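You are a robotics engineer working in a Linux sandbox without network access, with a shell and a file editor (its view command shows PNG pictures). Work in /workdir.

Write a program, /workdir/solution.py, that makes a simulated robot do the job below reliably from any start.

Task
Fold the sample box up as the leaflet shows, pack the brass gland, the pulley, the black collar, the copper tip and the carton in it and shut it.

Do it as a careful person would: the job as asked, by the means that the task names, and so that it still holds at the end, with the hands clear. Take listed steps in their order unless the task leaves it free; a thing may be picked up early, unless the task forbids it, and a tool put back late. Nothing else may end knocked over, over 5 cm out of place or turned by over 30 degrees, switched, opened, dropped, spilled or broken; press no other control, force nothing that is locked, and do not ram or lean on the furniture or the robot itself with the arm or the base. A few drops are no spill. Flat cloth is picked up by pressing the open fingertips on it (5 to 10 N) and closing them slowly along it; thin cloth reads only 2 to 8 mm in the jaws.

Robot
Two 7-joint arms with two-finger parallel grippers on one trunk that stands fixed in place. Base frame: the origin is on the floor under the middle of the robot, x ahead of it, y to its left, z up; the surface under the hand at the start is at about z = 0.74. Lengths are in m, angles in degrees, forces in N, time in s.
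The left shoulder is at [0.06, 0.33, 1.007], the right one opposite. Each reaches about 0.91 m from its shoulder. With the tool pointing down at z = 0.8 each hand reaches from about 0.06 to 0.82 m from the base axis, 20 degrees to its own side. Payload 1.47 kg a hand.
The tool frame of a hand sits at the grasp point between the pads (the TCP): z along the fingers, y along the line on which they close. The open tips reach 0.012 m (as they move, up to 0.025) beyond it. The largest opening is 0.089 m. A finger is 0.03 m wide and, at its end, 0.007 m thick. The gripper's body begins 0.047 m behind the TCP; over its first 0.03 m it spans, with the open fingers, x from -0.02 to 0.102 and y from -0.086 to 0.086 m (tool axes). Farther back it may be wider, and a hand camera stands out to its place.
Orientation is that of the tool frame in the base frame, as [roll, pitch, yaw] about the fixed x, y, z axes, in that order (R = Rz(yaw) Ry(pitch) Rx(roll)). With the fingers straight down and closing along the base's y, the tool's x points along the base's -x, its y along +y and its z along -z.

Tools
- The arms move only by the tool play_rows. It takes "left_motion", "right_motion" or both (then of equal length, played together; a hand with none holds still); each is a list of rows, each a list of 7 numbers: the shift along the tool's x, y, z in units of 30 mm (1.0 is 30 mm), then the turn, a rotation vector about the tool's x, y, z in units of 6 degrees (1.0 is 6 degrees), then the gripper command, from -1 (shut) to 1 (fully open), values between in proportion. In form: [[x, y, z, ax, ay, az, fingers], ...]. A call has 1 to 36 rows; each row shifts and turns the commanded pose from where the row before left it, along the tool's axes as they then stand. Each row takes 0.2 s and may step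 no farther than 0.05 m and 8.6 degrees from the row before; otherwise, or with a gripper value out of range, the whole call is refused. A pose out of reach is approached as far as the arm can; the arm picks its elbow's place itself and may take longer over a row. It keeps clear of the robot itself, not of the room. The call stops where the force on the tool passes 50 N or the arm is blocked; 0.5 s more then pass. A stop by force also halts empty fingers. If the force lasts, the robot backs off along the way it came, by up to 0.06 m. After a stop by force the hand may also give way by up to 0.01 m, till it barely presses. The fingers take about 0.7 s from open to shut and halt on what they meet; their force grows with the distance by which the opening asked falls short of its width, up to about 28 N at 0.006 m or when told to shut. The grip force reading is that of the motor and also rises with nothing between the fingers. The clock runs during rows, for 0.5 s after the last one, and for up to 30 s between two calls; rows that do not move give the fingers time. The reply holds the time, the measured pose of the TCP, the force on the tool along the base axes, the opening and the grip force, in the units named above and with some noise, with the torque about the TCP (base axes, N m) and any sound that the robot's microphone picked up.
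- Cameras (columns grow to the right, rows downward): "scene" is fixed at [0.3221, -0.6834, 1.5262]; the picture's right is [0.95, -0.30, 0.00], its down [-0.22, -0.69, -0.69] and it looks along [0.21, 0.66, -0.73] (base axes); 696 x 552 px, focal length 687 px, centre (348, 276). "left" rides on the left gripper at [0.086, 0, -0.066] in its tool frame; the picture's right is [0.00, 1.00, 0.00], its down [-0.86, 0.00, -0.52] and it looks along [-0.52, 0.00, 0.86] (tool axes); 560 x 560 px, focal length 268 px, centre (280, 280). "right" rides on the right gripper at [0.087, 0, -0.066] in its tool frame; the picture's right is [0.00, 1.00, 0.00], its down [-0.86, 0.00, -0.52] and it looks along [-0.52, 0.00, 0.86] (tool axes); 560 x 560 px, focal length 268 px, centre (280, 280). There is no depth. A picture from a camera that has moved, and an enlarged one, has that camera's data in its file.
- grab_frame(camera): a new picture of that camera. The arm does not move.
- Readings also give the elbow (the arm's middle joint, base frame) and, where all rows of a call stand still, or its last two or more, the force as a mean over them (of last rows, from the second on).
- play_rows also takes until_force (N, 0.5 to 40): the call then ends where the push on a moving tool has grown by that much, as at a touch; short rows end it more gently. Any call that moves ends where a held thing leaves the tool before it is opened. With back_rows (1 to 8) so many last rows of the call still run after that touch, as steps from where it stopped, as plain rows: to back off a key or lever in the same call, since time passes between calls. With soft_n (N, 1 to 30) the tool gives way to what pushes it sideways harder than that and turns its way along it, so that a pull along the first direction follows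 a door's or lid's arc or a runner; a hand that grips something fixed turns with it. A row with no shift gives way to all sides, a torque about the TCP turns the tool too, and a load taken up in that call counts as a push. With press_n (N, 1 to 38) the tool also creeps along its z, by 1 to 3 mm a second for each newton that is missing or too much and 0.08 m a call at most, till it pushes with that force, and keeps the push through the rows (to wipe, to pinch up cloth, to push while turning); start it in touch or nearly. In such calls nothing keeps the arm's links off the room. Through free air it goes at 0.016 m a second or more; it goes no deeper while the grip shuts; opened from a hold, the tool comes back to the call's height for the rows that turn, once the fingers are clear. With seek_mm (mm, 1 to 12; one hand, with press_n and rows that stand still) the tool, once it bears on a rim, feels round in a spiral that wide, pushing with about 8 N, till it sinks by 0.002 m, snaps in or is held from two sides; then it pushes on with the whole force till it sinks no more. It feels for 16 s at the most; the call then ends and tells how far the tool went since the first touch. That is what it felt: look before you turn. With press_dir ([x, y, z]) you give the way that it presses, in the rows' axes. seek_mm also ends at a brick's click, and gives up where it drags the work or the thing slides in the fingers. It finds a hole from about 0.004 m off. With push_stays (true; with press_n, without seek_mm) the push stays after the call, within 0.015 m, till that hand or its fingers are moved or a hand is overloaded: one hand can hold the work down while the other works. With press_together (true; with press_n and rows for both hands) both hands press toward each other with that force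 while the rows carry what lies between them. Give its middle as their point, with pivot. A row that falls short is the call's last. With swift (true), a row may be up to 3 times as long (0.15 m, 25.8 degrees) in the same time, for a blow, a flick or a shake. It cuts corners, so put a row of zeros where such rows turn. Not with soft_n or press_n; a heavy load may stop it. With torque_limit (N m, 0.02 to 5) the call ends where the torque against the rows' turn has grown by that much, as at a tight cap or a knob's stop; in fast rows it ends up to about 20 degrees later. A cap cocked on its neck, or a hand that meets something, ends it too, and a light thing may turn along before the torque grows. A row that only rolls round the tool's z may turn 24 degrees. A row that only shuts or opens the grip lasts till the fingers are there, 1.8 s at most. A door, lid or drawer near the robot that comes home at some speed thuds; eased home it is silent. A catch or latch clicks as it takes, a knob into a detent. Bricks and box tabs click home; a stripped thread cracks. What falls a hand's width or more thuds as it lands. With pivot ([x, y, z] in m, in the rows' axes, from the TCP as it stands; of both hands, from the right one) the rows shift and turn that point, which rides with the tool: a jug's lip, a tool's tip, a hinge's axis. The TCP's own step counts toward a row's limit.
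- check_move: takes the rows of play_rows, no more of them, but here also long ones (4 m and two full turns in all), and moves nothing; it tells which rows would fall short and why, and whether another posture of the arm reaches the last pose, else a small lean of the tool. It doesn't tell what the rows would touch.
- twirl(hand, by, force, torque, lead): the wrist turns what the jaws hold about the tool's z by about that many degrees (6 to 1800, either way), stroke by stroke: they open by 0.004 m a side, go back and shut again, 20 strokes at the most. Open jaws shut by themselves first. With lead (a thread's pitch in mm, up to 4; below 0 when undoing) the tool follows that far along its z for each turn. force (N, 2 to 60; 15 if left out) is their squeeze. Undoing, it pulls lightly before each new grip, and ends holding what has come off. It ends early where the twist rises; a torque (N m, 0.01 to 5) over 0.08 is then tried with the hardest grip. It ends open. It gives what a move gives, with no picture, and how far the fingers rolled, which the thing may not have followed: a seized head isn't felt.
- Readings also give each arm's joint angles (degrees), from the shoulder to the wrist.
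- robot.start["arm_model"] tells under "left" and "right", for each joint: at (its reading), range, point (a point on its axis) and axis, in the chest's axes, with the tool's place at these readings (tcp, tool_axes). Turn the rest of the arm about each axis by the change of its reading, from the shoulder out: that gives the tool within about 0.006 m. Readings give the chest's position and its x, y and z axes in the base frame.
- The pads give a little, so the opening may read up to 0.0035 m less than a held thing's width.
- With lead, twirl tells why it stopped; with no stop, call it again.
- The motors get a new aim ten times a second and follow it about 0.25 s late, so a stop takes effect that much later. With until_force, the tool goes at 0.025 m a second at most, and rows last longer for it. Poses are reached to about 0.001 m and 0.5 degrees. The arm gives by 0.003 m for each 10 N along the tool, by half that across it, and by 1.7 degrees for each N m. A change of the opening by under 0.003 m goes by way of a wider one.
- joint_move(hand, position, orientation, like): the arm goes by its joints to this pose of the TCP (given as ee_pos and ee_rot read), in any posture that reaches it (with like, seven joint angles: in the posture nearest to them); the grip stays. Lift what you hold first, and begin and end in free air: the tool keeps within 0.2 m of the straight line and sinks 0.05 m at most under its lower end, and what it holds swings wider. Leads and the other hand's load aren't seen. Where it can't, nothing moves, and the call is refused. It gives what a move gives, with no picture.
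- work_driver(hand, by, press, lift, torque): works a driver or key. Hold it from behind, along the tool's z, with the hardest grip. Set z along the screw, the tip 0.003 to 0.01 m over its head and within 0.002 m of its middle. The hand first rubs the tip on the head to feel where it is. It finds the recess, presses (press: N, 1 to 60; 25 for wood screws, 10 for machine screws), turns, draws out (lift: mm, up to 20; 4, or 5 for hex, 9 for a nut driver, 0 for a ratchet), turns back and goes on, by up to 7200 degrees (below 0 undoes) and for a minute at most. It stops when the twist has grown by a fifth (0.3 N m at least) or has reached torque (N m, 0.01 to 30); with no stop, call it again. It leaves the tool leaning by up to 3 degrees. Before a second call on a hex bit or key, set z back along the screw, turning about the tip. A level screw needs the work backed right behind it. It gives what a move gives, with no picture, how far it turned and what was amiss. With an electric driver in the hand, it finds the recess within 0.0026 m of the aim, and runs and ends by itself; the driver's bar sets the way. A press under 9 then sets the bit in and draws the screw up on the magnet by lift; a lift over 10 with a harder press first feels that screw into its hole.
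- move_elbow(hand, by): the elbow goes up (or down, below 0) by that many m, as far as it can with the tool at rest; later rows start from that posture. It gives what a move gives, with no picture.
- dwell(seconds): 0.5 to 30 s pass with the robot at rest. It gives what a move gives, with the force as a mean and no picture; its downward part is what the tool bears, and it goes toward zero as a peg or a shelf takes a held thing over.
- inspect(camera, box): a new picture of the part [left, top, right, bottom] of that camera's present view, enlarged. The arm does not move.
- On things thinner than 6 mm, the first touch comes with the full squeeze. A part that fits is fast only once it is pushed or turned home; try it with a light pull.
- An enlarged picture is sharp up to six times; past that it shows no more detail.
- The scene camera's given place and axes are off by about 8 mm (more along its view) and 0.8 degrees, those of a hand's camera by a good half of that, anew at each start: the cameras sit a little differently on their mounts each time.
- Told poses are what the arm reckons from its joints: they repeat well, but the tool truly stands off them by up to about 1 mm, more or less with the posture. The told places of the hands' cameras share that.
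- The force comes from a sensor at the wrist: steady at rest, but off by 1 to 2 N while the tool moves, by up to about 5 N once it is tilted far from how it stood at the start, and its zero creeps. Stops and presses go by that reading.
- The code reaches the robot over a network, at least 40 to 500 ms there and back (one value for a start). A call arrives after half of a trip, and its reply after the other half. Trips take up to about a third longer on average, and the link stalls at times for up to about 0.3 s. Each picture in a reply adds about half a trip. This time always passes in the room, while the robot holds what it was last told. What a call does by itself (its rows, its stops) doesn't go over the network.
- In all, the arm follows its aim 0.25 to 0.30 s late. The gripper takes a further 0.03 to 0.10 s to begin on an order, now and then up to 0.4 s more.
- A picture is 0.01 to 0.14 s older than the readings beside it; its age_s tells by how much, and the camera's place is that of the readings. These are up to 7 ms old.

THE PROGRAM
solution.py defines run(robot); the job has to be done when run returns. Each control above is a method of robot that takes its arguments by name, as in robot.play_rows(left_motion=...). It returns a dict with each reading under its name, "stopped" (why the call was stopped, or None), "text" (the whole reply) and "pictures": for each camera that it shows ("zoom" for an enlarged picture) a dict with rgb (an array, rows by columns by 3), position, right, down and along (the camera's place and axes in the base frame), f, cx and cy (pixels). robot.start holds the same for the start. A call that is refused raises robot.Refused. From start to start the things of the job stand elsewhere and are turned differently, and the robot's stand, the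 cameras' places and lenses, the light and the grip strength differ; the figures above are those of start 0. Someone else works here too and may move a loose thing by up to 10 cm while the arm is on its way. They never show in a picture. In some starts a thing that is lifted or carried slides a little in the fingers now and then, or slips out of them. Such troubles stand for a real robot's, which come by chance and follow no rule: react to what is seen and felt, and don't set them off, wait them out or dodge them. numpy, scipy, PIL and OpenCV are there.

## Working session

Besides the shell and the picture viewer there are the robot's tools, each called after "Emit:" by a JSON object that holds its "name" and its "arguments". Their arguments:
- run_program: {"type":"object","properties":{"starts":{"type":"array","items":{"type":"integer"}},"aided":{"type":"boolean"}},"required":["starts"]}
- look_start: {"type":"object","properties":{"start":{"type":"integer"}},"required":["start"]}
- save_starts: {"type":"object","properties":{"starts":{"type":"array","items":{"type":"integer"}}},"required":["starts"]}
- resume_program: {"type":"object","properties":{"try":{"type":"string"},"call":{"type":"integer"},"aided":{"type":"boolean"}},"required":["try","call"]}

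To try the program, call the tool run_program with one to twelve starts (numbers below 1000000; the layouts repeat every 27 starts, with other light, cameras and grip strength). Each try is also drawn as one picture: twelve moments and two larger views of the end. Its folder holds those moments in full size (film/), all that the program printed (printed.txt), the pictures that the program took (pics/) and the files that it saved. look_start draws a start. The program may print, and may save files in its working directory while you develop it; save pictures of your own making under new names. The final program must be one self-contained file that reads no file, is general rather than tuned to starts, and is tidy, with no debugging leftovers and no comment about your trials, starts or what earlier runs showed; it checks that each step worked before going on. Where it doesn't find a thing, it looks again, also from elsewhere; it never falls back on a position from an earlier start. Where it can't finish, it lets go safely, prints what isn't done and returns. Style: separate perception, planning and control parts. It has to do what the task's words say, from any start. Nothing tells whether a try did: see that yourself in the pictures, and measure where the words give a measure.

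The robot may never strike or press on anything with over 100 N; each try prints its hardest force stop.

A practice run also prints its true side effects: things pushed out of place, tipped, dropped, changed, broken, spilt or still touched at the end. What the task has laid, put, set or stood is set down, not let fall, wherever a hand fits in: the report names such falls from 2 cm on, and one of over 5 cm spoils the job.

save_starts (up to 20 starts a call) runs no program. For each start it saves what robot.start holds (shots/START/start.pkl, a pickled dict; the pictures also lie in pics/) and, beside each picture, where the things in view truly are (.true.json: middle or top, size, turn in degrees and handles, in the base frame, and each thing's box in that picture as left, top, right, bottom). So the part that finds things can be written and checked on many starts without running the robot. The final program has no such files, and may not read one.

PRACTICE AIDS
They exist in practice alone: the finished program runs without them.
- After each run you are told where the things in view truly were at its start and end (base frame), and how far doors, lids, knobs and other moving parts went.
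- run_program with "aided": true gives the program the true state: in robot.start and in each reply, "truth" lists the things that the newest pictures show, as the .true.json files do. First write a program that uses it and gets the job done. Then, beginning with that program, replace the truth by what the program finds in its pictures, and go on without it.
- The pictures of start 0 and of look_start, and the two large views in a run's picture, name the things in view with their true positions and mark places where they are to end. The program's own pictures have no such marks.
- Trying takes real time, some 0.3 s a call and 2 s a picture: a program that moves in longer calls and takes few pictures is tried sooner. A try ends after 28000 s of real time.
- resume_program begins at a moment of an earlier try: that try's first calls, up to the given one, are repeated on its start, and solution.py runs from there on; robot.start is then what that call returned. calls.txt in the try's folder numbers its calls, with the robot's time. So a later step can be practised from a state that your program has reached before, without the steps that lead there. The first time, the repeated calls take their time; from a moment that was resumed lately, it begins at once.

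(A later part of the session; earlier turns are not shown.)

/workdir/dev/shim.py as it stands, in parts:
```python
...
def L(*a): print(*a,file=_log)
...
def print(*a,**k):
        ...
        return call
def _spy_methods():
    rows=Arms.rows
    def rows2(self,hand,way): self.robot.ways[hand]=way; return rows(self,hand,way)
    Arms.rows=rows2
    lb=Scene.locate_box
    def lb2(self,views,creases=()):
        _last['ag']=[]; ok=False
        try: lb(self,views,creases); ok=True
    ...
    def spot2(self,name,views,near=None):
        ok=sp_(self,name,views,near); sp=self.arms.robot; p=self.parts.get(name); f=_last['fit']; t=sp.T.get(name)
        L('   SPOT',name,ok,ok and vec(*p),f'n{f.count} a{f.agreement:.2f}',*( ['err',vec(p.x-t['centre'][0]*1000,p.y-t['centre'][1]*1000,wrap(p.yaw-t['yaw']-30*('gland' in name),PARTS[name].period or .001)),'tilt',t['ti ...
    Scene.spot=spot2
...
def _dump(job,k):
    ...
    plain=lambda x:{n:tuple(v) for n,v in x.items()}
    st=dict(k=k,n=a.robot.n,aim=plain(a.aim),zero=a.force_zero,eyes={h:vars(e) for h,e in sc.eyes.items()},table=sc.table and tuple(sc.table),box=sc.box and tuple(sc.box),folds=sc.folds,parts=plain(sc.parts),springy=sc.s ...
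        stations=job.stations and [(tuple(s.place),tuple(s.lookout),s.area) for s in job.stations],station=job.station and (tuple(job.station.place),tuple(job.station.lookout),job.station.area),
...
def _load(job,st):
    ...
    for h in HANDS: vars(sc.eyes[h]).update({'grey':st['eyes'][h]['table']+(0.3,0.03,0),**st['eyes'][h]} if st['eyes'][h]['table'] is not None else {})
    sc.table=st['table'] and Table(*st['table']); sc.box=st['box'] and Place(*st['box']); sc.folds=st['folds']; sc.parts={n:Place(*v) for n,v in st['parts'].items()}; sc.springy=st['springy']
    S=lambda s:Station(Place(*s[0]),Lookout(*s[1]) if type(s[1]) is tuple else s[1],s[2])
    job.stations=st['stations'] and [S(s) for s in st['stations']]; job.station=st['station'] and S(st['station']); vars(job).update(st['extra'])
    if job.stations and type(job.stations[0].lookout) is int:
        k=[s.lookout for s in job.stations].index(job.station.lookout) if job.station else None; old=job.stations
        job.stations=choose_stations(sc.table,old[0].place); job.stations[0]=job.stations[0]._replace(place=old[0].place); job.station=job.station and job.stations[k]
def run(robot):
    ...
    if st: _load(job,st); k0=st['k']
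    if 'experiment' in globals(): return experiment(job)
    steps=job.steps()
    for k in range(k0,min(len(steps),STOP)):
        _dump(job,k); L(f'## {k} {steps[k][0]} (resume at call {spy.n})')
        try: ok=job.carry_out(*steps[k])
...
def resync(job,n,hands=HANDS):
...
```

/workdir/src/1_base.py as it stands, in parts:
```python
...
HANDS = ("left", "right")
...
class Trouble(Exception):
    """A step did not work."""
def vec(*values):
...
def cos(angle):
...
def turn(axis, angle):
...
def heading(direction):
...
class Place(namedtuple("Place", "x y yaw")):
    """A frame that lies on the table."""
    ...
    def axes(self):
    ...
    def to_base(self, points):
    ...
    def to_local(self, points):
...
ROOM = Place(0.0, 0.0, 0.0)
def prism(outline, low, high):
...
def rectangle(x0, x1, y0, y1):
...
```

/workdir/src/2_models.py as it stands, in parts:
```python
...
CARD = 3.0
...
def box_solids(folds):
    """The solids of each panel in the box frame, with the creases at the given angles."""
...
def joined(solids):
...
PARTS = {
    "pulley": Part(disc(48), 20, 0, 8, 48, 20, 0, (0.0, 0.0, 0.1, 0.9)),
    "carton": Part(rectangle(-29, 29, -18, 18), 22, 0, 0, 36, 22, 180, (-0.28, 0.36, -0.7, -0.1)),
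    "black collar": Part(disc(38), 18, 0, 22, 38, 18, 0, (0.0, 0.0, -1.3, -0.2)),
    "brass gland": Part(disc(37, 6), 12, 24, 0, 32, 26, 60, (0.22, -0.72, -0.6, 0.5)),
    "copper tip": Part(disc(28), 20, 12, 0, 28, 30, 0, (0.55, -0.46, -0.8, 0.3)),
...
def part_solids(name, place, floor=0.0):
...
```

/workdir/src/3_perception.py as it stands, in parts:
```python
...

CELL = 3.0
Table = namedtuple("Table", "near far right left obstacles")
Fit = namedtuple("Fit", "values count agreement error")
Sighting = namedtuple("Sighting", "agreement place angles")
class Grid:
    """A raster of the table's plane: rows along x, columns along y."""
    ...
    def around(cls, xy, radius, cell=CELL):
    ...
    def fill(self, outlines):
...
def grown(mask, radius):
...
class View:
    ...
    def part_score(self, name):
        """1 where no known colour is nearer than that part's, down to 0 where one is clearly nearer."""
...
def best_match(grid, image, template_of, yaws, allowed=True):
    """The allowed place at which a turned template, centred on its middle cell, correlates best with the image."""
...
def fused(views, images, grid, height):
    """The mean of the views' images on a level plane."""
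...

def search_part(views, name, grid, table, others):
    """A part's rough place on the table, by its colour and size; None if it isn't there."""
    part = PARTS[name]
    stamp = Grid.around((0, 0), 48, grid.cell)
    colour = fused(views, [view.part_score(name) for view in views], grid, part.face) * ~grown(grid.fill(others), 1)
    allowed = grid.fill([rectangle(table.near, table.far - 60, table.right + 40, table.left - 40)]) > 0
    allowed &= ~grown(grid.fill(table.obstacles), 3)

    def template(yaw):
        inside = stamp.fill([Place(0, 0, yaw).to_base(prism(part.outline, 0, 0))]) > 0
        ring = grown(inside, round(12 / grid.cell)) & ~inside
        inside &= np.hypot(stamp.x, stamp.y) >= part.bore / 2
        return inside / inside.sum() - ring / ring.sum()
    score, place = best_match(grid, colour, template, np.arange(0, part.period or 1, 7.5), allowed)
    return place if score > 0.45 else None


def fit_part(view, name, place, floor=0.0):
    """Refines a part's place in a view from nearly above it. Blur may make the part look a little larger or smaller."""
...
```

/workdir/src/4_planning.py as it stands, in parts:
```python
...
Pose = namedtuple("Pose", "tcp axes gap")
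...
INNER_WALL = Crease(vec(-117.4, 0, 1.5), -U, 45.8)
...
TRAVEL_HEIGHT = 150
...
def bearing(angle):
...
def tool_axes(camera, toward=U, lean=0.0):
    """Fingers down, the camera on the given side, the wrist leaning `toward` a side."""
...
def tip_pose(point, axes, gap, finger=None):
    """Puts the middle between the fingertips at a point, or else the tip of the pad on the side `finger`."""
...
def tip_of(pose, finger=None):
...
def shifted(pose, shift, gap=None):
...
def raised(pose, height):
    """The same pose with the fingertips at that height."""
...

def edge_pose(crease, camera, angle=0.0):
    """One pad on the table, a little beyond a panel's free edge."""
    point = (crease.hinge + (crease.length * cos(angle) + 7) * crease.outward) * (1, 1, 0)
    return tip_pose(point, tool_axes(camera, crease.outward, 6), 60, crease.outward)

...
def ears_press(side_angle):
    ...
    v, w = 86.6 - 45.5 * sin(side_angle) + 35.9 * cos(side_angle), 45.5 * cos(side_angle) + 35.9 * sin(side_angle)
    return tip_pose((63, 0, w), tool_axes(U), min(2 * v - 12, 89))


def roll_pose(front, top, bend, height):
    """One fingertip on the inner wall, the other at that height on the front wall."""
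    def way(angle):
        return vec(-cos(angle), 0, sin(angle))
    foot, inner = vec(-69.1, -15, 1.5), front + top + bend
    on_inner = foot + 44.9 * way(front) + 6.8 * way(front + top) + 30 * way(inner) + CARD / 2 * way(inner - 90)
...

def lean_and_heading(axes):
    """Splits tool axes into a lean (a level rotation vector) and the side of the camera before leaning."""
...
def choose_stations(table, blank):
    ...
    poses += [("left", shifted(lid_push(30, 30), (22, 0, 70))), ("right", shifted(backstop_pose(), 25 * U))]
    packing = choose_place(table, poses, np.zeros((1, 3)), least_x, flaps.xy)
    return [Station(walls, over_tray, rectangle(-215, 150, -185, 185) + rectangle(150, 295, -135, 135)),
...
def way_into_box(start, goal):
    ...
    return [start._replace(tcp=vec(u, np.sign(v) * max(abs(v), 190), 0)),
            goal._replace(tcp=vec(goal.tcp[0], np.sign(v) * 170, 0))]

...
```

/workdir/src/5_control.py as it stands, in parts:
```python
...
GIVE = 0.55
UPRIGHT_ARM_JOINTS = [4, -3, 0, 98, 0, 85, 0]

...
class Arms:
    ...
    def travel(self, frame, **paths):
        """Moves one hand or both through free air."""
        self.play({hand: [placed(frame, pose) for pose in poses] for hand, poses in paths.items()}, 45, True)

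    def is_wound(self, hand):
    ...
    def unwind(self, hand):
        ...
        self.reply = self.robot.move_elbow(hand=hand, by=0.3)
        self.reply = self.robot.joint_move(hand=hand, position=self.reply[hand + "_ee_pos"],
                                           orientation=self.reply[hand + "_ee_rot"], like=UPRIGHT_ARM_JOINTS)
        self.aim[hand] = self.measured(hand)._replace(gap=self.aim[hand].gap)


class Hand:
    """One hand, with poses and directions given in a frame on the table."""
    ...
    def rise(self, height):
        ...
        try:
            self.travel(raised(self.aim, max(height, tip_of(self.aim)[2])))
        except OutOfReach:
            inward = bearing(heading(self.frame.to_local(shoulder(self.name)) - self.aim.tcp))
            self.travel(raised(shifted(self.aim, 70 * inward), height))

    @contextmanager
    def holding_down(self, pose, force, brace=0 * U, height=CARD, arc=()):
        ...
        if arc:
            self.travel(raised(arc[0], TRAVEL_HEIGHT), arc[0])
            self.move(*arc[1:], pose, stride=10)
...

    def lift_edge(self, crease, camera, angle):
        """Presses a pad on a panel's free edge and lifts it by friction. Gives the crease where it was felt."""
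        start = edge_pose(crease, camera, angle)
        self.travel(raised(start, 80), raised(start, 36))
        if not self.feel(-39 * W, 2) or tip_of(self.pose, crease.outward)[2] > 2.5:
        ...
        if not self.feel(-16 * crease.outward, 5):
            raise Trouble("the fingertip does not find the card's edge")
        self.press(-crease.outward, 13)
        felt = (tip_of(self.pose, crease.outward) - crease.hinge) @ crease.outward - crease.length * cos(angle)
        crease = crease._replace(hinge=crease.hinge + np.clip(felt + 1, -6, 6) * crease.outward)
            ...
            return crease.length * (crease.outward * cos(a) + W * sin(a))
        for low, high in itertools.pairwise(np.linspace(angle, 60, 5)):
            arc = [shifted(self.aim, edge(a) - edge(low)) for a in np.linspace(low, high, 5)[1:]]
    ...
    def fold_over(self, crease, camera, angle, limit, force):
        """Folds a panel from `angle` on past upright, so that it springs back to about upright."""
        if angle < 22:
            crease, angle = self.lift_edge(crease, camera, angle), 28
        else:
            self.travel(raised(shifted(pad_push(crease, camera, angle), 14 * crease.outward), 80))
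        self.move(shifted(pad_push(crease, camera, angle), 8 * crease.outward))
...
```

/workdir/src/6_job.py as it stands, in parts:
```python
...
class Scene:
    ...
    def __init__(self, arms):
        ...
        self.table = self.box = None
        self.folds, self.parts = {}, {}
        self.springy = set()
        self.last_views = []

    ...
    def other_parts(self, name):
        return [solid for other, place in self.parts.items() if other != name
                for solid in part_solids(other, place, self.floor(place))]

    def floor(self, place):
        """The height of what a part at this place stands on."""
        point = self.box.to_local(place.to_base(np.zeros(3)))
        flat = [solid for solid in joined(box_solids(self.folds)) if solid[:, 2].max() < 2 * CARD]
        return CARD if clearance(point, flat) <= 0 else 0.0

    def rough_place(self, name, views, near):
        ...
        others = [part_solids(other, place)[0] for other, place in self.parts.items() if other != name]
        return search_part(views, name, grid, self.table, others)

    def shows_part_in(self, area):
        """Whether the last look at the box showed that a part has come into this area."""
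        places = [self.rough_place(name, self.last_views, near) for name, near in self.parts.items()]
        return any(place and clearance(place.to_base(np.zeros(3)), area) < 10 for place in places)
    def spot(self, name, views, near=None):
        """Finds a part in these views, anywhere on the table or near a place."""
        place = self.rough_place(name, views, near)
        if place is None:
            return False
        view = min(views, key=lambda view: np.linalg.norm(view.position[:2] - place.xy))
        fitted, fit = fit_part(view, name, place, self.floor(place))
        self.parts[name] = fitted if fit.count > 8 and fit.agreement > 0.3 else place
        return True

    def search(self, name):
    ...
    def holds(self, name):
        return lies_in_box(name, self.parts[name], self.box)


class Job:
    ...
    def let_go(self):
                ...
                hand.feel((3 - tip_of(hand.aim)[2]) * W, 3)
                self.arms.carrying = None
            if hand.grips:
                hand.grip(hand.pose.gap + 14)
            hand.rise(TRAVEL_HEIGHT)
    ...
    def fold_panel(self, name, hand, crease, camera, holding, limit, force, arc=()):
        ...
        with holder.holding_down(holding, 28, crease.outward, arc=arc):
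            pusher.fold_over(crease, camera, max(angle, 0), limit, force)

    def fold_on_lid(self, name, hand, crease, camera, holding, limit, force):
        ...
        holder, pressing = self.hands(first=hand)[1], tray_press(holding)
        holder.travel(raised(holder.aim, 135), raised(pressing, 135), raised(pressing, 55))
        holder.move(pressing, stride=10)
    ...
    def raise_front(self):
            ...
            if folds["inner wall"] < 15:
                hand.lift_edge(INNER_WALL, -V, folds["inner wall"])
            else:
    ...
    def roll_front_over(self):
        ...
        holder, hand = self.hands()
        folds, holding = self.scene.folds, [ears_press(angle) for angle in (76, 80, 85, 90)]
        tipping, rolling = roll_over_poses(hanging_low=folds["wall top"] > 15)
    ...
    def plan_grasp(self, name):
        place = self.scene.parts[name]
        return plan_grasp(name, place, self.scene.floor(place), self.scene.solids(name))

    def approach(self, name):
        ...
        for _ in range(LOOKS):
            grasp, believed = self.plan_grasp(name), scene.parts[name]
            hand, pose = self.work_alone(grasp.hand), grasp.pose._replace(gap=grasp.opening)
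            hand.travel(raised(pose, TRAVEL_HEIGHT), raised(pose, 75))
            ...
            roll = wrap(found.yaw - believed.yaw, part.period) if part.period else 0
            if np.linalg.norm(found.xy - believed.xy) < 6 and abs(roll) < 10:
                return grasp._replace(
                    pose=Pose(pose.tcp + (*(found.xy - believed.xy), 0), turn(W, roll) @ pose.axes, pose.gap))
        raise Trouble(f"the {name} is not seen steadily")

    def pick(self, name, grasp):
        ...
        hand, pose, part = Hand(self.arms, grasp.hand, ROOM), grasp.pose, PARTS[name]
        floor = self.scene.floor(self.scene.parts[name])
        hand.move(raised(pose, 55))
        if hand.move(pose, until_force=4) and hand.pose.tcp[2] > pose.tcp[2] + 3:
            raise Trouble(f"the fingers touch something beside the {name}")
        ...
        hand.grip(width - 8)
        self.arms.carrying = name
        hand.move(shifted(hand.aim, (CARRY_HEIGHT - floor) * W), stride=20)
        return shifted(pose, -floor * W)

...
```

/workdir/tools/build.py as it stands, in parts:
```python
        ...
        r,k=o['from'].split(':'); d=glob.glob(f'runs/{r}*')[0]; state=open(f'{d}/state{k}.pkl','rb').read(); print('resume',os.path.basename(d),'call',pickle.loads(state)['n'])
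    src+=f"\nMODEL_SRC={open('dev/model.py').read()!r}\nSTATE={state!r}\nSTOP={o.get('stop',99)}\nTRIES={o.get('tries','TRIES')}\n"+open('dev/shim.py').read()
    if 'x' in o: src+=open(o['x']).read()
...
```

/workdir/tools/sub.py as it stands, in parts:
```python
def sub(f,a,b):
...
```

Emit:
{"name": "resume_program", "arguments": {"try": "104_start24", "call": 162, "aided": true}}

```text
start 24: the program ran to its end; ended at 465 s after 51 calls; force stops 0; side effects: none; picture: runs/107_start24/film.png
truly, at the start (base frame, m): sample box middle [0.479, 0.084, 0.741], turned -94.0 degrees; brass gland middle [0.559, 0.3, 0.753], turned -44.0 degrees; sample box inside top [0.48, 0.084, 0.743], turned -94.0 degrees; pulley middle [0.472, 0.294, 0.75], turned -71.0 degrees; black collar middle [0.707, 0.25, 0.749], turned -16.0 degrees; copper tip middle [0.561, -0.126, 0.755], turned -62.0 degrees; carton middle [0.431, -0.266, 0.751], turned 39.0 degrees; sample box right side middle [0.472, -0.025, 0.741], turned to 0.0 degrees (shut 90.0, open 0.0); sample box right front ear middle [0.378, -0.019, 0.741], turned to -0.0 degrees (shut 90.0, open 0.0); sample box right back ear middle [0.563, -0.03, 0.741], turned to 0.0 degrees (shut 90.0, open 0.0); sample box left front ear middle [0.392, 0.199, 0.741], turned to -0.0 degrees (shut 90.0, open 0.0); sample box left side middle [0.486, 0.193, 0.741], turned to 0.0 degrees (shut 90.0, open 0.0); sample box front wall middle [0.387, 0.09, 0.741], turned to -0.0 degrees (shut 90.0, open 0.0); sample box wall top middle [0.361, 0.092, 0.741], turned to -0.0 degrees (shut 90.0, open 0.0); sample box inner wall middle [0.336, 0.093, 0.741], turned to -0.0 degrees (shut 90.0, open 0.0);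 sample box right lid wing middle [0.653, -0.026, 0.741], turned to 0.0 degrees (shut 90.0, open 0.0)
truly, at the end (base frame, m): sample box middle [0.509, 0.08, 0.741], turned -90.0 degrees; brass gland middle [0.559, 0.3, 0.753], turned -44.0 degrees; sample box inside top [0.511, 0.08, 0.743], turned -90.0 degrees; pulley middle [0.472, 0.294, 0.75], turned -71.0 degrees; black collar middle [0.651, 0.31, 0.749], turned -16.0 degrees; copper tip middle [0.561, -0.126, 0.755], turned -62.0 degrees; carton middle [0.431, -0.266, 0.751], turned 39.0 degrees; sample box right back ear middle [0.574, 0.013, 0.769], turned to 93.7 degrees (shut 90.0, open 0.0); sample box back wall middle [0.601, 0.081, 0.742], turned to 0.0 degrees (shut 90.0, open 0.0); sample box left back ear middle [0.572, 0.147, 0.769], turned to 94.9 degrees (shut 90.0, open 0.0); sample box inner wall middle [0.394, 0.079, 0.795], turned to 34.1 degrees (shut 90.0, open 0.0); sample box wall top middle [0.401, 0.079, 0.771], turned to 6.0 degrees (shut 90.0, open 0.0); sample box right side middle [0.51, -0.012, 0.764], turned to 76.4 degrees (shut 90.0, open 0.0); sample box left side middle [0.509, 0.172, 0.764], turned to 76.4 degrees (shut 90.0, open 0.0); sample box lid middle [0.688, 0.081, 0.742], turned to -0.0 degrees (shut 90.0, open 0.0); sample box front wall middle [0.422, 0.079, 0.755], turned to 36.6 degrees (shut 90.0, open 0.0)
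truly, parts that move: sample box right side turns from 90 (shut) to 0 (open) degrees: 0 at the start, 0 to 92 on the way, 76.4 at the end; sample box right front ear turns from 90 (shut) to 0 (open) degrees: -0 at the start, -0 to 93.8 on the way, 93.7 at the end; sample box right back ear turns from 90 (shut) to 0 (open) degrees: 0 at the start, 0 to 93.7 on the way, 93.7 at the end; sample box left front ear turns from 90 (shut) to 0 (open) degrees: -0 at the start, -0 to 93.7 on the way, 93.6 at the end; sample box left side turns from 90 (shut) to 0 (open) degrees: 0 at the start, 0 to 92 on the way, 76.4 at the end; sample box front wall turns from 90 (shut) to 0 (open) degrees: -0 at the start, -0 to 37.1 on the way, 36.6 at the end; sample box wall top turns from 90 (shut) to 0 (open) degrees: -0 at the start, -0 to 6.2 on the way, 6 at the end; sample box inner wall turns from 90 (shut) to 0 (open) degrees: -0 at the start, -0 to 34.2 on the way, 34.1 at the end
```

```bash
cd /workdir; grep RES runs/107_start24/log.txt
```

```text
RES asis 0 (72.2, 75.2) -> 88.2 90.7 [0.5 0.2 3.5] 67.9 7.5 [ 0. -1.  0.]
RES asis 1.5 (76.4, 76.5) -> 87.4 90.6 [ 0.2 -0.1  3.3] 69.1 2.9 [0. 0. 0.]
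RES asis 3 (76.4, 76.5) -> 78.4 91.0 [-0.7  0.   3.3] 70.3 3.0 [0. 1. 0.]
RES asis -3 (76.4, 76.5) -> 88.3 85.6 [ 0.5 -0.2  3.1] 70.3 4.0 [ 0. -2.  0.]
RES lag 0 (76.4, 76.4) -> 90.9 91.0 [ 0.4 -0.   2.3] 69.1 4.5 [0. 0. 0.]
RES lag 1.5 (76.4, 76.5) -> 90.9 91.7 [-0.5  0.3  2.4] 69.6 4.5 [0. 0. 0.]
RES lag 3 (76.4, 76.5) -> 90.7 91.6 [ 0.3 -0.2  3. ] 70.1 4.5 [0. 1. 0.]
RES lag -3 (76.4, 76.5) -> 92.0 89.8 [-0.1 -0.1  2.4] 69.1 4.4 [ 0. -1.  0.]
RES low1.5 0 (76.4, 76.4) -> 89.7 89.9 [-0.2  0.4  2.8] 68.9 7.6 [0. 0. 0.]
RES low1.5 1.5 (76.4, 76.5) -> 89.3 91.1 [-0.4  0.1  3. ] 70.1 4.2 [0. 0. 0.]
RES low1.5 3 (76.4, 76.5) -> 89.0 91.7 [-0.  -0.2  2.6] 69.1 12.4 [0. 1. 0.]
RES low1.5 -3 (76.4, 76.5) -> 90.4 88.6 [0.5 0.6 3. ] 69.1 12.7 [-0. -1.  0.]
RES low3 0 (76.4, 76.4) -> 91.2 91.8 [-0.2  0.2  2.8] 69.1 7.6 [0. 0. 0.]
RES low3 1.5 (76.4, 76.5) -> 90.6 92.0 [-0.6  0.1  2.6] 69.1 3.2 [0. 1. 0.]
RES low3 3 (76.4, 76.5) -> 89.3 92.0 [ 0.2 -0.3  2.5] 69.6 7.6 [0. 0. 0.]
RES low3 -3 (76.4, 76.5) -> 92.0 89.9 [0.1 0.1 3. ] 69.6 8.0 [-0. -1.  0.]
```

```bash
cd /workdir; grep -n grab_frame runs/102_start26/calls.txt | tail -3; sed -n 486,512p runs/102_start26/calls.txt | tr '\n' ';'; cat > dev/exp.py <<'E'
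def experiment(job):
    a=job.arms; r=a.robot
    L(a.reply['text'])
    h=Hand(a,'left',ROOM)
    def t(name,f):
        try: f(); L(name,'ok')
        except Trouble as e: L(name,'FAIL',e)
        L('    ',a.reply['left_joint angles'],h.pose.tcp,'margin',reach_margin('left',a.measured('left')),[l for l in a.reply['text'].split('\n') if 'reach' in l])
    t('rise',lambda:h.rise(150))
    t('back 30',lambda:h.travel(shifted(h.aim,-30*U)))
    t('back 60',lambda:h.travel(shifted(h.aim,-60*U)))
    t('down 30',lambda:h.travel(shifted(h.aim,-30*W)))
    t('back 60',lambda:h.travel(shifted(h.aim,-60*U)))
E
python3 tools/build.py x=dev/exp.py
```

```text
472:472 989.4 s grab_frame
475:475 995.5 s grab_frame
476:476 996.0 s grab_frame
486 1014.2 s play_rows;487 1016.2 s play_rows;488 1017.2 s play_rows;489 1018.4 s play_rows;490 1019.6 s play_rows;491 1021.0 s play_rows;492 1022.1 s play_rows;493 1023.5 s play_rows;494 1024.5 s play_rows;495 1025.7 s play_rows;496 1026.8 s play_rows;497 1028.2 s play_rows;498 1029.3 s play_rows;499 1030.7 s play_rows;500 1031.7 s play_rows;501 1032.9 s play_rows;502 1034.1 s play_rows;503 1035.5 s play_rows;504 1036.5 s play_rows;505 1037.9 s play_rows;506 1039.0 s play_rows;507 1040.2 s play_rows;508 1041.4 s play_rows;509 1042.8 s play_rows;510 1043.8 s play_rows;511 1045.2 s play_rows;512 1046.2 s play_rows;
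```

Emit:
{"name": "resume_program", "arguments": {"try": "102_start26", "call": 486}}

```text
start 26: the program ran to its end; ended at 1020 s after 5 calls; force stops 0; side effects: none; picture: runs/108_start26/film.png
truly, at the start (base frame, m): sample box middle [0.543, -0.082, 0.741], turned -69.0 degrees; brass gland middle [0.575, 0.136, 0.753], turned -2.0 degrees; sample box inside top [0.544, -0.081, 0.743], turned -69.0 degrees; pulley middle [0.639, 0.248, 0.75], turned -28.0 degrees; black collar middle [0.672, 0.139, 0.749], turned 113.0 degrees; copper tip middle [0.51, -0.294, 0.755], turned -1.0 degrees; carton middle [0.702, -0.254, 0.751], turned -69.0 degrees; sample box left side middle [0.503, 0.02, 0.741], turned to 0.0 degrees (shut 90.0, open 0.0); sample box inner wall middle [0.409, -0.133, 0.741], turned to -0.0 degrees (shut 90.0, open 0.0); sample box wall top middle [0.433, -0.124, 0.741], turned to -0.0 degrees (shut 90.0, open 0.0); sample box left front ear middle [0.416, -0.014, 0.741], turned to -0.0 degrees (shut 90.0, open 0.0); sample box front wall middle [0.457, -0.115, 0.741], turned to -0.0 degrees (shut 90.0, open 0.0); sample box left back ear middle [0.589, 0.053, 0.741], turned to 0.0 degrees (shut 90.0, open 0.0); sample box right front ear middle [0.494, -0.217, 0.741], turned to -0.0 degrees (shut 90.0, open 0.0); sample box left lid wing middle [0.676, 0.076, 0.741], turned to 0.0 degrees (shut 90.0, open 0.0); sample box right side middle [0.582, -0.184, 0.741], turned to 0.0 degrees (shut 90.0, open 0.0)
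truly, at the end (base frame, m): sample box middle [0.508, 0.08, 0.741], turned -90.0 degrees; brass gland middle [0.532, 0.05, 0.756], turned -2.0 degrees; sample box inside top [0.509, 0.08, 0.743], turned -90.0 degrees; pulley middle [0.478, 0.057, 0.753], turned -47.0 degrees; black collar middle [0.506, 0.025, 0.752], turned 23.0 degrees; copper tip middle [0.485, 0.115, 0.758], turned -4.0 degrees; carton middle [0.533, 0.109, 0.754], turned -27.0 degrees; sample box left lid wing middle [0.668, 0.162, 0.808], turned to 90.8 degrees (shut 90.0, open 0.0); sample box right side middle [0.508, -0.007, 0.764], turned to 89.8 degrees (shut 90.0, open 0.0); sample box right front ear middle [0.442, 0.022, 0.764], turned to 89.6 degrees (shut 90.0, open 0.0); sample box lid flap middle [0.733, 0.08, 0.839], turned to 53.2 degrees (shut 90.0, open 0.0); sample box wall top middle [0.442, 0.08, 0.787], turned to 82.0 degrees (shut 90.0, open 0.0); sample box right back ear middle [0.572, 0.019, 0.764], turned to 92.7 degrees (shut 90.0, open 0.0); sample box inner wall middle [0.445, 0.08, 0.765], turned to 97.0 degrees (shut 90.0, open 0.0); sample box front wall middle [0.438, 0.08, 0.764], turned to 89.4 degrees (shut 90.0, open 0.0); sample box lid middle [0.674, 0.08, 0.792], turned to -0.5 degrees (shut 90.0, open 0.0)
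truly, parts that move: sample box left side turns from 90 (shut) to 0 (open) degrees: 0 at the start, 0 to 145.8 on the way, 89.8 at the end; sample box inner wall turns from 90 (shut) to 0 (open) degrees: -0 at the start, -0 to 125.7 on the way, 97 at the end; sample box wall top turns from 90 (shut) to 0 (open) degrees: -0 at the start, -0 to 86.1 on the way, 82 at the end; sample box left front ear turns from 90 (shut) to 0 (open) degrees: -0 at the start, -24.3 to 172 on the way, 89.6 at the end; sample box front wall turns from 90 (shut) to 0 (open) degrees: -0 at the start, -0.2 to 90.6 on the way, 89.4 at the end; sample box left back ear turns from 90 (shut) to 0 (open) degrees: 0 at the start, -24.3 to 172 on the way, 92.9 at the end; sample box right front ear turns from 90 (shut) to 0 (open) degrees: -0 at the start, -24.1 to 172 on the way, 89.6 at the end; sample box left lid wing turns from 90 (shut) to 0 (open) degrees: 0 at the start, 0 to 172 on the way, 90.8 at the end
```

```bash
cd /workdir; cut -c1-330 runs/108_start26/log.txt
```

```text
time_s: 1014.2
left_ee_pos: [0.6998, 0.211, 0.9484]
left_ee_rot: [-173.7, -0.1, 90.2]
left_ft_force: [0.1, 0.0, 0.0]
left_torque: [0.02, 0.02, 0.0]
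left_finger_gap: 0.074
left_gripper_force: 0.0
left_joint angles: [10.8, 75.7, 11.8, -2.6, -10.8, 113.2, 100.8]
left_elbow: [0.349, 0.2639, 1.0301]
left hand out of reach, approached as far as the arm can: row 1 (row 1: joint 4 at its end (1 is at the shoulder); short by 0.038 m and 2.0 degrees)
right_ee_pos: [0.4728, -0.0482, 0.9083]
right_ee_rot: [-175.2, -42.0, -7.1]
right_ft_force: [0.2, 0.1, -0.9]
right_torque: [-0.03, -0.07, 0.0]
right_finger_gap: 0.0208
right_gripper_force: 0.1
right_joint angles: [34.8, -1.8, 3.8, 139.0, -74.3, 25.7, 108.6]
right_elbow: [0.093, -0.3027, 1.3021]
left joints allow a turn about the tool's z of: [270.0, -70.0]
right joints allow a turn about the tool's z of: [60.0, -280.0]
chest position: [0.0001, -0.0001, 1.0071]
chest axes: [[1.0, 0.0, 0.0], [0.0, 1.0, -0.0001], [0.0, 0.0001, 1.0]]
1 1015s L(698,211,191)g74.0     
rise ok
     [10.8, 75.7, 11.8, -2.7, -10.8, 113.2, 100.8] [699.7 210.9 208.4] margin 10.208405267665967 []
2 1016s L(697,210,191)g74.0     left hand out of reach, approached as far as the arm can: row 1 (row 1: joint 4 at its end (1 is at the shoulder); short by 0.029 m and 0.0 degrees) 
back 30 FAIL the left hand does not reach a pose
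     [11.0, 76.1, 11.8, -3.5, -10.8, 113.6, 100.9] [698.7 210.2 208.3] margin 11.052230306132174 ['left hand out of reach, approached as far as the arm can: row 1 (row 1: joint 4 at its end (1 is at the shoulder); short by 0.029 m and 0.0 degrees)']
3 1018s L(696,210,192)g74.0     left hand out of reach, approached as far as the arm can: row 1 (row 1: joint 4 at its end (1 is at the shoulder); short by 0.029 m and 0.0 degrees) 
back 60 FAIL the left hand does not reach a pose
     [11.1, 76.2, 11.8, -4.0, -10.8, 113.9, 100.8] [697.6 210.4 209.6] margin 11.343811617173628 ['left hand out of reach, approached as far as the arm can: row 1 (row 1: joint 4 at its end (1 is at the shoulder); short by 0.029 m and 0.0 degrees)']
4 1018s L(697,210,183)g74.0     left hand out of reach, approached as far as the arm can: row 1 (row 1: joint 4 at its end (1 is at the shoulder); short by 0.021 m and 0.0 degrees) 
down 30 FAIL the left hand does not reach a pose
     [11.0, 76.8, 11.7, -3.5, -10.8, 113.4, 100.8] [698.6 210.3 200.7] margin 11.364129258956154 ['left hand out of reach, approached as far as the arm can: row 1 (row 1: joint 4 at its end (1 is at the shoulder); short by 0.021 m and 0.0 degrees)']
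5 1019s L(696,210,183)g74.0     left hand out of reach, approached as far as the arm can: row 1 (row 1: joint 4 at its end (1 is at the shoulder); short by 0.029 m and 0.0 degrees) 
back 60 FAIL the left hand does not reach a pose
     [11.1, 77.2, 11.7, -4.2, -10.8, 113.7, 100.8] [697.8 210.4 200.1] margin 11.910060881194 ['left hand out of reach, approached as far as the arm can: row 1 (row 1: joint 4 at its end (1 is at the shoulder); short by 0.029 m and 0.0 degrees)']
```

```bash
cd /workdir; cat > /tmp/e.py <<'E'
exec(open('/workdir/tools/sub.py').read())
# ears
sub('4','''    return tip_pose((63, 0, w), tool_axes(U), min(2 * v - 12, 89))
''','''    return tip_pose((63, 0, w), tool_axes(U), min(2 * v - 12, 89))


def ears_press_way():
    """Each step goes down before it goes inward, so that the fingertips stay on the ends of the ears."""
    poses = [ears_press(angle) for angle in (76, 79.5, 83, 86, 89.3)]
    return poses[:1] + [pose for a, b in itertools.pairwise(poses) for pose in (raised(a, tip_of(b)[2]), b)]
''')
sub('6','[ears_press(angle) for angle in (76, 80, 85, 90)]','ears_press_way()')
# lifting edges
sub('4','''def edge_pose(crease, camera, angle=0.0):''','''def edge_pose(crease, camera):''')
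sub('4','(crease.length * cos(angle) + 7)','(crease.length + 7)')
sub('5','''    def lift_edge(self, crease, camera, angle):
        """Presses a pad on a panel's free edge and lifts it by friction. Gives the crease where it was felt."""
        start = edge_pose(crease, camera, angle)
''','''    def lift_edge(self, crease, camera):
        """Presses a pad on a panel's free edge and lifts it by friction, unless it is raised and gives way.
        Gives the crease where it was felt."""
        start = edge_pose(crease, camera)
''')
sub('5','''            raise Trouble("the fingertip does not find the card's edge")
''','''            self.travel(raised(start, 10))
            return crease
''')
sub('5','@ crease.outward - crease.length * cos(angle)','@ crease.outward - crease.length')
sub('5','np.linspace(angle, 60, 5)','np.linspace(0, 60, 5)')
sub('5','''        """Folds a panel from `angle` on past upright, so that it springs back to about upright."""
        if angle < 22:
            crease, angle = self.lift_edge(crease, camera, angle), 28
''','''        """Folds a panel from `angle` on past upright, so that it springs back to about upright.
        A panel that was seen only a little raised may really lie flat."""
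        if angle < 36:
            crease, angle = self.lift_edge(crease, camera), 28
''')
sub('6','hand.lift_edge(INNER_WALL, -V, folds["inner wall"])','hand.lift_edge(INNER_WALL, -V)')
sub('6','pusher.fold_over(crease, camera, max(angle, 0), limit, force)','pusher.fold_over(crease, camera, angle, limit, force)')
# holder transit
sub('5','self.travel(raised(arc[0], TRAVEL_HEIGHT), arc[0])','self.travel(shifted(arc[0], 40 * W), arc[0])')
sub('6','holder.travel(raised(holder.aim, 135), raised(pressing, 135), raised(pressing, 55))',
        'holder.travel(shifted(holder.aim, 30 * W), raised(pressing, 115), raised(pressing, 55))')
# reach
sub('4','''def lean_and_heading(axes):''','''def within_reach(hand, pose):
    """The same place of the fingertips, with the wrist leaning toward the shoulder if the arm needs that."""
    axis = np.cross(wrist_offset(hand, pose), W)
    leaning = (tip_pose(tip_of(pose), turn(axis, lean) @ pose.axes, pose.gap) for lean in range(0, 31, 2))
    return next((other for other in leaning if reach_margin(hand, other) > 2), pose)


def lean_and_heading(axes):''')
sub('5','''        self.play({hand: [placed(frame, pose) for pose in poses] for hand, poses in paths.items()}, 45, True)
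''','''        self.play({hand: [within_reach(hand, placed(frame, pose)) for pose in poses] for hand, poses in paths.items()},
                  45, True)

    def swing(self, hand, pose):
        """Goes to a pose by the joints, into the posture with the elbow up and the shoulder's joints near zero."""
        angles = Rotation.from_matrix(pose.axes).as_euler("xyz", degrees=True)
        like = [*UPRIGHT_ARM_JOINTS, self.reply[hand + "_joint angles"][6]]
        self.reply = self.robot.joint_move(hand=hand, position=(pose.tcp / 1000).tolist(), orientation=angles.tolist(),
                                           like=like)
        self.aim[hand] = self.measured(hand)._replace(gap=self.aim[hand].gap)

    def is_overstretched(self, hand):
        """Whether the elbow has gone through its straight place: rows cannot bend it back from there."""
        return self.reply[hand + "_joint angles"][3] < 24
''')
sub('5','UPRIGHT_ARM_JOINTS = [4, -3, 0, 98, 0, 85, 0]','UPRIGHT_ARM_JOINTS = [4, -3, 0, 98, 0, 85]')
sub('5','''        self.reply = self.robot.joint_move(hand=hand, position=self.reply[hand + "_ee_pos"],
                                           orientation=self.reply[hand + "_ee_rot"], like=UPRIGHT_ARM_JOINTS)
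        self.aim[hand] = self.measured(hand)._replace(gap=self.aim[hand].gap)


class Hand''','''        self.swing(hand, self.measured(hand))


class Hand''')
sub('5','''        try:
            self.travel(raised(self.aim, max(height, tip_of(self.aim)[2])))
        except OutOfReach:
            inward = bearing(heading(self.frame.to_local(shoulder(self.name)) - self.aim.tcp))
            self.travel(raised(shifted(self.aim, 70 * inward), height))
''','''        above = raised(self.aim, max(height, tip_of(self.aim)[2]))
        nearer = shifted(above, 70 * bearing(heading(self.frame.to_local(shoulder(self.name)) - above.tcp)))
        if self.arms.is_overstretched(self.name):
            self.arms.swing(self.name, placed(self.frame, shifted(nearer, 40 * W)))
            return
        try:
            self.travel(above)
        except OutOfReach:
            self.travel(nearer)
''')
sub('4','''    packing = choose_place(table, poses, np.zeros((1, 3)), least_x, flaps.xy)''',
        '''    packing = choose_place(table, poses, np.zeros((1, 3)), max(370, table.near + 45), (least_x, flaps.y))''')
sub('4','goal._replace(tcp=vec(goal.tcp[0], np.sign(v) * 170, 0))]','goal._replace(tcp=vec(max(goal.tcp[0], 10), np.sign(v) * 170, 0))]')
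E
python3 /tmp/e.py; cat > /tmp/r.py <<'E'
exec(open('/workdir/tools/lib.py').read())
seen={}
for f in sorted(glob.glob('/workdir/runs/09[6-9]*/state1.pkl')+glob.glob('/workdir/runs/10[0-4]*/state1.pkl')):
    seen[int(f.split('start')[1].split('/')[0])%27]=f
for k in sorted(seen):
    st=pickle.load(open(seen[k],'rb')); T=Table(*st['table']); S=choose_stations(T,Place(*st['box']))
    old=Place(*st['stations'][2][0]); pl=S[2].place; w=lid_push(26,26)
    m=[round(reach_margin(h,placed(pl,p))) for h,p in (('left',raised(shifted(w,22*U),190)),('left',shifted(w,14*U)),('right',shifted(backstop_pose(),(25,0,6))),('right',backstop_pose()))]
    print(k,T.near,S[1].place.xy,'old',old.xy,'new',pl.xy,m,np.degrees(np.arccos(-within_reach('left',placed(pl,raised(shifted(w,22*U),190))).axes[2,2])).round())
E
python3 /tmp/r.py
```

```text
0 284.0 [370. 190.] old [370. 170.] new [370. 170.] [109, 147, 25, 43] 6.0
1 332.0 [370.  10.] old [407.  10.] new [407.  10.] [19, 51, 97, 118] 6.0
2 232.0 [370.  60.] old [370.  60.] new [370.  60.] [72, 107, 99, 118] 6.0
3 328.0 [390.  70.] old [403.  70.] new [403.  70.] [47, 82, 66, 86] 6.0
4 332.0 [370.  10.] old [407.  10.] new [407.  10.] [19, 51, 97, 118] 6.0
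5 280.0 [370.  90.] old [370.  90.] new [370.  90.] [84, 120, 80, 99] 6.0
6 384.0 [394.  90.] old [459.  80.] new [449.  80.] [11, 43, 23, 44] 6.0
7 280.0 [360.   0.] old [370.   0.] new [370.   0.] [45, 78, 134, 154] 6.0
8 328.0 [370.  10.] old [403.  10.] new [403.  10.] [22, 55, 100, 122] 6.0
9 232.0 [370.  20.] old [370.  20.] new [370.  20.] [54, 88, 122, 143] 6.0
10 332.0 [390.  70.] old [407.  70.] new [407.  70.] [44, 78, 63, 83] 6.0
11 280.0 [370.  20.] old [370.  20.] new [370.  20.] [54, 88, 122, 143] 6.0
12 232.0 [370. 150.] old [370. 150.] new [370. 150.] [104, 141, 39, 57] 6.0
13 328.0 [370.  10.] old [403.  10.] new [403.  10.] [22, 55, 100, 122] 6.0
14 384.0 [374.  20.] old [459.  80.] new [439.  40.] [4, 36, 54, 75] 6.0
15 384.0 [374.  20.] old [459.  80.] new [439.  40.] [4, 36, 54, 75] 6.0
16 280.0 [370.  80.] old [370.  80.] new [370.  80.] [80, 115, 86, 105] 6.0
17 384.0 [394.  90.] old [459.  80.] new [449.  80.] [11, 43, 23, 44] 6.0
18 280.0 [370. 190.] old [370. 170.] new [370. 170.] [109, 147, 25, 43] 6.0
19 232.0 [360.   0.] old [370.   0.] new [370.   0.] [45, 78, 134, 154] 6.0
20 232.0 [370. 170.] old [370. 170.] new [370. 170.] [109, 147, 25, 43] 6.0
21 232.0 [370. 100.] old [370. 100.] new [370. 100.] [87, 123, 73, 92] 6.0
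22 284.0 [360.   0.] old [370.   0.] new [370.   0.] [45, 78, 134, 154] 6.0
23 284.0 [370. 170.] old [370. 170.] new [370. 170.] [109, 147, 25, 43] 6.0
24 332.0 [390.  80.] old [407.  80.] new [407.  80.] [48, 82, 57, 77] 6.0
25 284.0 [370.  30.] old [370.  30.] new [370.  30.] [59, 93, 117, 137] 6.0
26 432.0 [412. 200.] old [507.  80.] new [477.  80.] [-14, 17, 0, 21] 3.0
```

```bash
cd /workdir; cat > /tmp/e.py <<'E'
exec(open('/workdir/tools/sub.py').read())
sub('3','''def search_part(views, name, grid, table, others):
    """A part's rough place on the table, by its colour and size; None if it isn't there."""
    part = PARTS[name]
    stamp = Grid.around((0, 0), 48, grid.cell)
    colour = fused(views, [view.part_score(name) for view in views], grid, part.face) * ~grown(grid.fill(others), 1)
    allowed = grid.fill([rectangle(table.near, table.far - 60, table.right + 40, table.left - 40)]) > 0
    allowed &= ~grown(grid.fill(table.obstacles), 3)

    def template(yaw):
        inside = stamp.fill([Place(0, 0, yaw).to_base(prism(part.outline, 0, 0))]) > 0
        ring = grown(inside, round(12 / grid.cell)) & ~inside
        inside &= np.hypot(stamp.x, stamp.y) >= part.bore / 2
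        return inside / inside.sum() - ring / ring.sum()
    score, place = best_match(grid, colour, template, np.arange(0, part.period or 1, 7.5), allowed)
    return place if score > 0.45 else None
''','''def search_part(views, name, grid, table, others, fallen=False):
    """A part's rough place, by its colour and size (None if it isn't there), and how far `others` raise it:
    a part that has fallen may lean against another one or lie on it."""
    part, scores = PARTS[name], [view.part_score(name) for view in views]
    stamp, taken = Grid.around((0, 0), 48, grid.cell), grid.fill(others) > 0
    allowed = grid.fill([rectangle(table.near, table.far - 60, table.right + 40, table.left - 40)]) > 0
    allowed &= ~grown(grid.fill(table.obstacles), 3)
    beside = grown(taken, round(part.width / 2 / grid.cell) - 2)
    levels = {0: ~beside, PILED / 2: beside & ~taken, PILED: taken} if fallen else {0: True}

    def template(yaw):
        inside = stamp.fill([Place(0, 0, yaw).to_base(prism(part.outline, 0, 0))]) > 0
        ring = grown(inside, round(12 / grid.cell)) & ~inside
        inside &= np.hypot(stamp.x, stamp.y) >= part.bore / 2
        return inside / inside.sum() - ring / ring.sum()

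    def match(lift):
        colour = fused(views, scores, grid, part.face + lift) * (fallen or ~grown(taken, 1))
        return *best_match(grid, colour, template, np.arange(0, part.period or 1, 7.5), allowed & levels[lift]), lift
    score, place, lift = max(map(match, levels), key=lambda found: found[0] - 0.002 * found[2])
    return (place, lift) if score > 0.45 else (None, 0)
''')
sub('3','''CELL = 3.0
''','''CELL = 3.0
PILED = 20
''')
sub('6','''        self.folds, self.parts = {}, {}
        self.springy = set()
''','''        self.folds, self.parts, self.lifts = {}, {}, {}
        self.springy, self.fallen = set(), set()
''')
sub('6','''part_solids(other, place, self.floor(place))]

    def floor(self, place):
        """The height of what a part at this place stands on."""
        point = self.box.to_local(place.to_base(np.zeros(3)))
        flat = [solid for solid in joined(box_solids(self.folds)) if solid[:, 2].max() < 2 * CARD]
        return CARD if clearance(point, flat) <= 0 else 0.0
''','''part_solids(other, place, self.floor(other))]

    def floor(self, name):
        """The height of what a part stands on."""
        point = self.box.to_local(self.parts[name].to_base(np.zeros(3)))
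        flat = [solid for solid in joined(box_solids(self.folds)) if solid[:, 2].max() < 2 * CARD]
        return self.lifts[name] + (CARD if clearance(point, flat) <= 0 else 0.0)
''')
sub('6','return search_part(views, name, grid, self.table, others)','return search_part(views, name, grid, self.table, others, name in self.fallen)')
sub('6','places = [self.rough_place(name, self.last_views, near) for','places = [self.rough_place(name, self.last_views, near)[0] for')
sub('6','''        place = self.rough_place(name, views, near)
        if place is None:
            return False
        view = min(views, key=lambda view: np.linalg.norm(view.position[:2] - place.xy))
        fitted, fit = fit_part(view, name, place, self.floor(place))
        self.parts[name] = fitted if fit.count > 8 and fit.agreement > 0.3 else place
        return True
''','''        place, lift = self.rough_place(name, views, near)
        if place is None:
            return False
        self.parts[name], self.lifts[name] = place, lift
        view = min(views, key=lambda view: np.linalg.norm(view.position[:2] - place.xy))
        fitted, fit = fit_part(view, name, place, self.floor(name))
        if fit.count > 8 and fit.agreement > 0.3 and not lift:
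            self.parts[name] = fitted
        return True
''')
sub('6','''        return lies_in_box(name, self.parts[name], self.box)
''','''        return self.lifts[name] < PILED and lies_in_box(name, self.parts[name], self.box)
''')
sub('6','''        place = self.scene.parts[name]
        return plan_grasp(name, place, self.scene.floor(place), self.scene.solids(name))
''','''        return plan_grasp(name, self.scene.parts[name], self.scene.floor(name), self.scene.solids(name))
''')
sub('6','''            grasp, believed = self.plan_grasp(name), scene.parts[name]
''','''            grasp, believed, floor = self.plan_grasp(name), scene.parts[name], scene.floor(name)
''')
sub('6','''if np.linalg.norm(found.xy - believed.xy) < 6 and abs(roll) < 10:
                return grasp._replace(
                    pose=Pose(pose.tcp + (*(found.xy - believed.xy), 0), turn(W, roll) @ pose.axes, pose.gap))
''','''shift = vec(*(found.xy - believed.xy), scene.floor(name) - floor)
            if np.linalg.norm(shift) < 6 and abs(roll) < 10:
                return grasp._replace(pose=Pose(pose.tcp + shift, turn(W, roll) @ pose.axes, pose.gap))
''')
sub('6','''        floor = self.scene.floor(self.scene.parts[name])
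        hand.move(raised(pose, 55))
''','''        floor = self.scene.floor(name)
        hand.move(raised(pose, max(55, floor + 40)))
''')
sub('6','''        self.arms.carrying = name
''','''        self.arms.carrying = name
        self.scene.fallen.add(name)
''')
sub('6','''        self.arms.carrying = None
        hand.grip(hand.pose.gap + 7)
''','''        self.arms.carrying, self.scene.lifts[name] = None, 0
        self.scene.fallen.remove(name)
        hand.grip(hand.pose.gap + 7)
''')
E
python3 /tmp/e.py; ls runs/102_start24/pics | grep -n "" | sed -n '150,260p' | grep png | tr '\n' ' '; sed -n 405,470p runs/102_start24/calls.txt | awk '{printf "%s:%s:%s ", $1,$2,substr($4,1,4)}'
```

```text
150:488_right.png 152:491_left.png 154:492_right.png 156:495_left.png 158:496_right.png 160:498_left.png 162:499_right.png 164:504_left.png 166:505_right.png 168:519_left.png 170:523_left.png 172:524_right.png 174:526_left.png 176:527_right.png 178:529_left.png 180:530_right.png 182:533_left.png 184:534_right.png 186:536_left.png 188:537_right.png 190:539_left.png 192:540_right.png 194:543_left.png 196:544_right.png 198:546_left.png 200:547_right.png 202:549_left.png 204:550_right.png 206:556_left.png 208:557_right.png 210:571_left.png 212:574_left.png 214:575_right.png 216:577_left.png 218:578_right.png 220:580_left.png 222:581_right.png 224:584_left.png 226:585_right.png 228:588_left.png 230:589_right.png 232:591_left.png 234:592_right.png 236:595_left.png 238:596_right.png 240:598_left.png 242:599_right.png 244:601_left.png 246:602_right.png 248:607_left.png 250:608_right.png 252:623_left.png 254:626_left.png 256:627_right.png 258:629_left.png 260:630_right.png 405:810.2:play 406:811.5:play 407:815.6:play 408:816.9:play 409:818.1:play 410:820.0:play 411:823.5:play 412:823.7:grab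 413:824.0:grab 414:829.0:play 415:830.1:play 416:833.1:play 417:833.3:grab 418:835.6:play 419:838.1:play 420:838.3:grab 421:838.6:grab 422:844.3:play 423:844.5:grab 424:844.8:grab 425:847.1:play 426:847.3:grab 427:847.6:grab 428:849.2:play 429:854.8:play 430:855.0:grab 431:855.3:grab 432:861.0:play 433:861.2:grab 434:861.5:grab 435:863.7:play 436:863.9:grab 437:864.3:grab 438:865.9:play 439:871.5:play 440:871.7:grab 441:872.0:grab 442:877.7:play 443:877.9:grab 444:878.2:grab 445:880.4:play 446:880.6:grab 447:881.0:grab 448:882.7:play 449:883.8:play 450:885.3:play 451:893.1:play 452:893.3:grab 453:893.6:grab 454:896.1:play 455:897.3:play 456:900.6:play 457:901.6:move 458:903.9:join 459:905.2:play 460:906.4:play 461:909.7:play 462:910.7:move 463:912.5:join 464:914.9:play 465:916.1:play 466:919.0:play 467:919.2:grab 468:921.5:play 469:924.6:play 470:924.8:grab 
```

```bash
cd /workdir; python3 - <<'E'
s=open('dev/shim.py').read()
s=s.replace("parts=plain(sc.parts),","parts=plain(sc.parts),lifts=sc.lifts,fallen=sc.fallen,")
s=s.replace("sc.springy=st['springy']\n","sc.springy=st['springy']; sc.lifts=st.get('lifts') or {n:0 for n in sc.parts}; sc.fallen=st.get('fallen',set())\n")
s=s.replace("vars(job).update(st['extra'])\n","vars(job).update(st['extra'])\n    if job.station: job.station=[s for s in job.stations if s.lookout==job.station.lookout][0]\n    if st['k']<14 and job.station and 'left_ee_pos' in a.reply: sc.last_views=[sc.view(h) for h in HANDS]\n")
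s=s.replace("L('   SPOT',name,ok,ok and vec(*p),","L('   SPOT',name,ok,ok and vec(*p),'lift %d'%self.lifts[name] if ok and self.lifts[name] else '',")
s=s.replace("""    if 'experiment' in globals(): return experiment(job)
""","""    if 'experiment' in globals():
        k0=experiment(job)
        if k0 is None: return
""")
s=s.replace("""def _spy_methods():""","""def _spy_methods():
    wr=within_reach
    def wr2(hand,pose):
        p=wr(hand,pose); a=np.degrees(np.arccos(min(1,p.axes[:,2]@pose.axes[:,2])))
        if a>1: L('   LEAN',hand,round(a))
        return p
    globals()['within_reach']=wr2""")
open('dev/shim.py','w').write(s)
E
cat > dev/exp.py <<'E'
def experiment(job):
    resync(job,413); sc=job.scene
    for h in HANDS: job.arms.aim[h]=job.arms.aim[h]._replace(gap=88)
    sc.parts['brass gland']=Place(*sc.box.to_base((20,50,0))[:2],0); sc.fallen.add('brass gland')
    job.watch()
    return 17
E
python3 tools/build.py from=104_start24:17 x=dev/exp.py
```

```text
resume 104_start24 call 395
```

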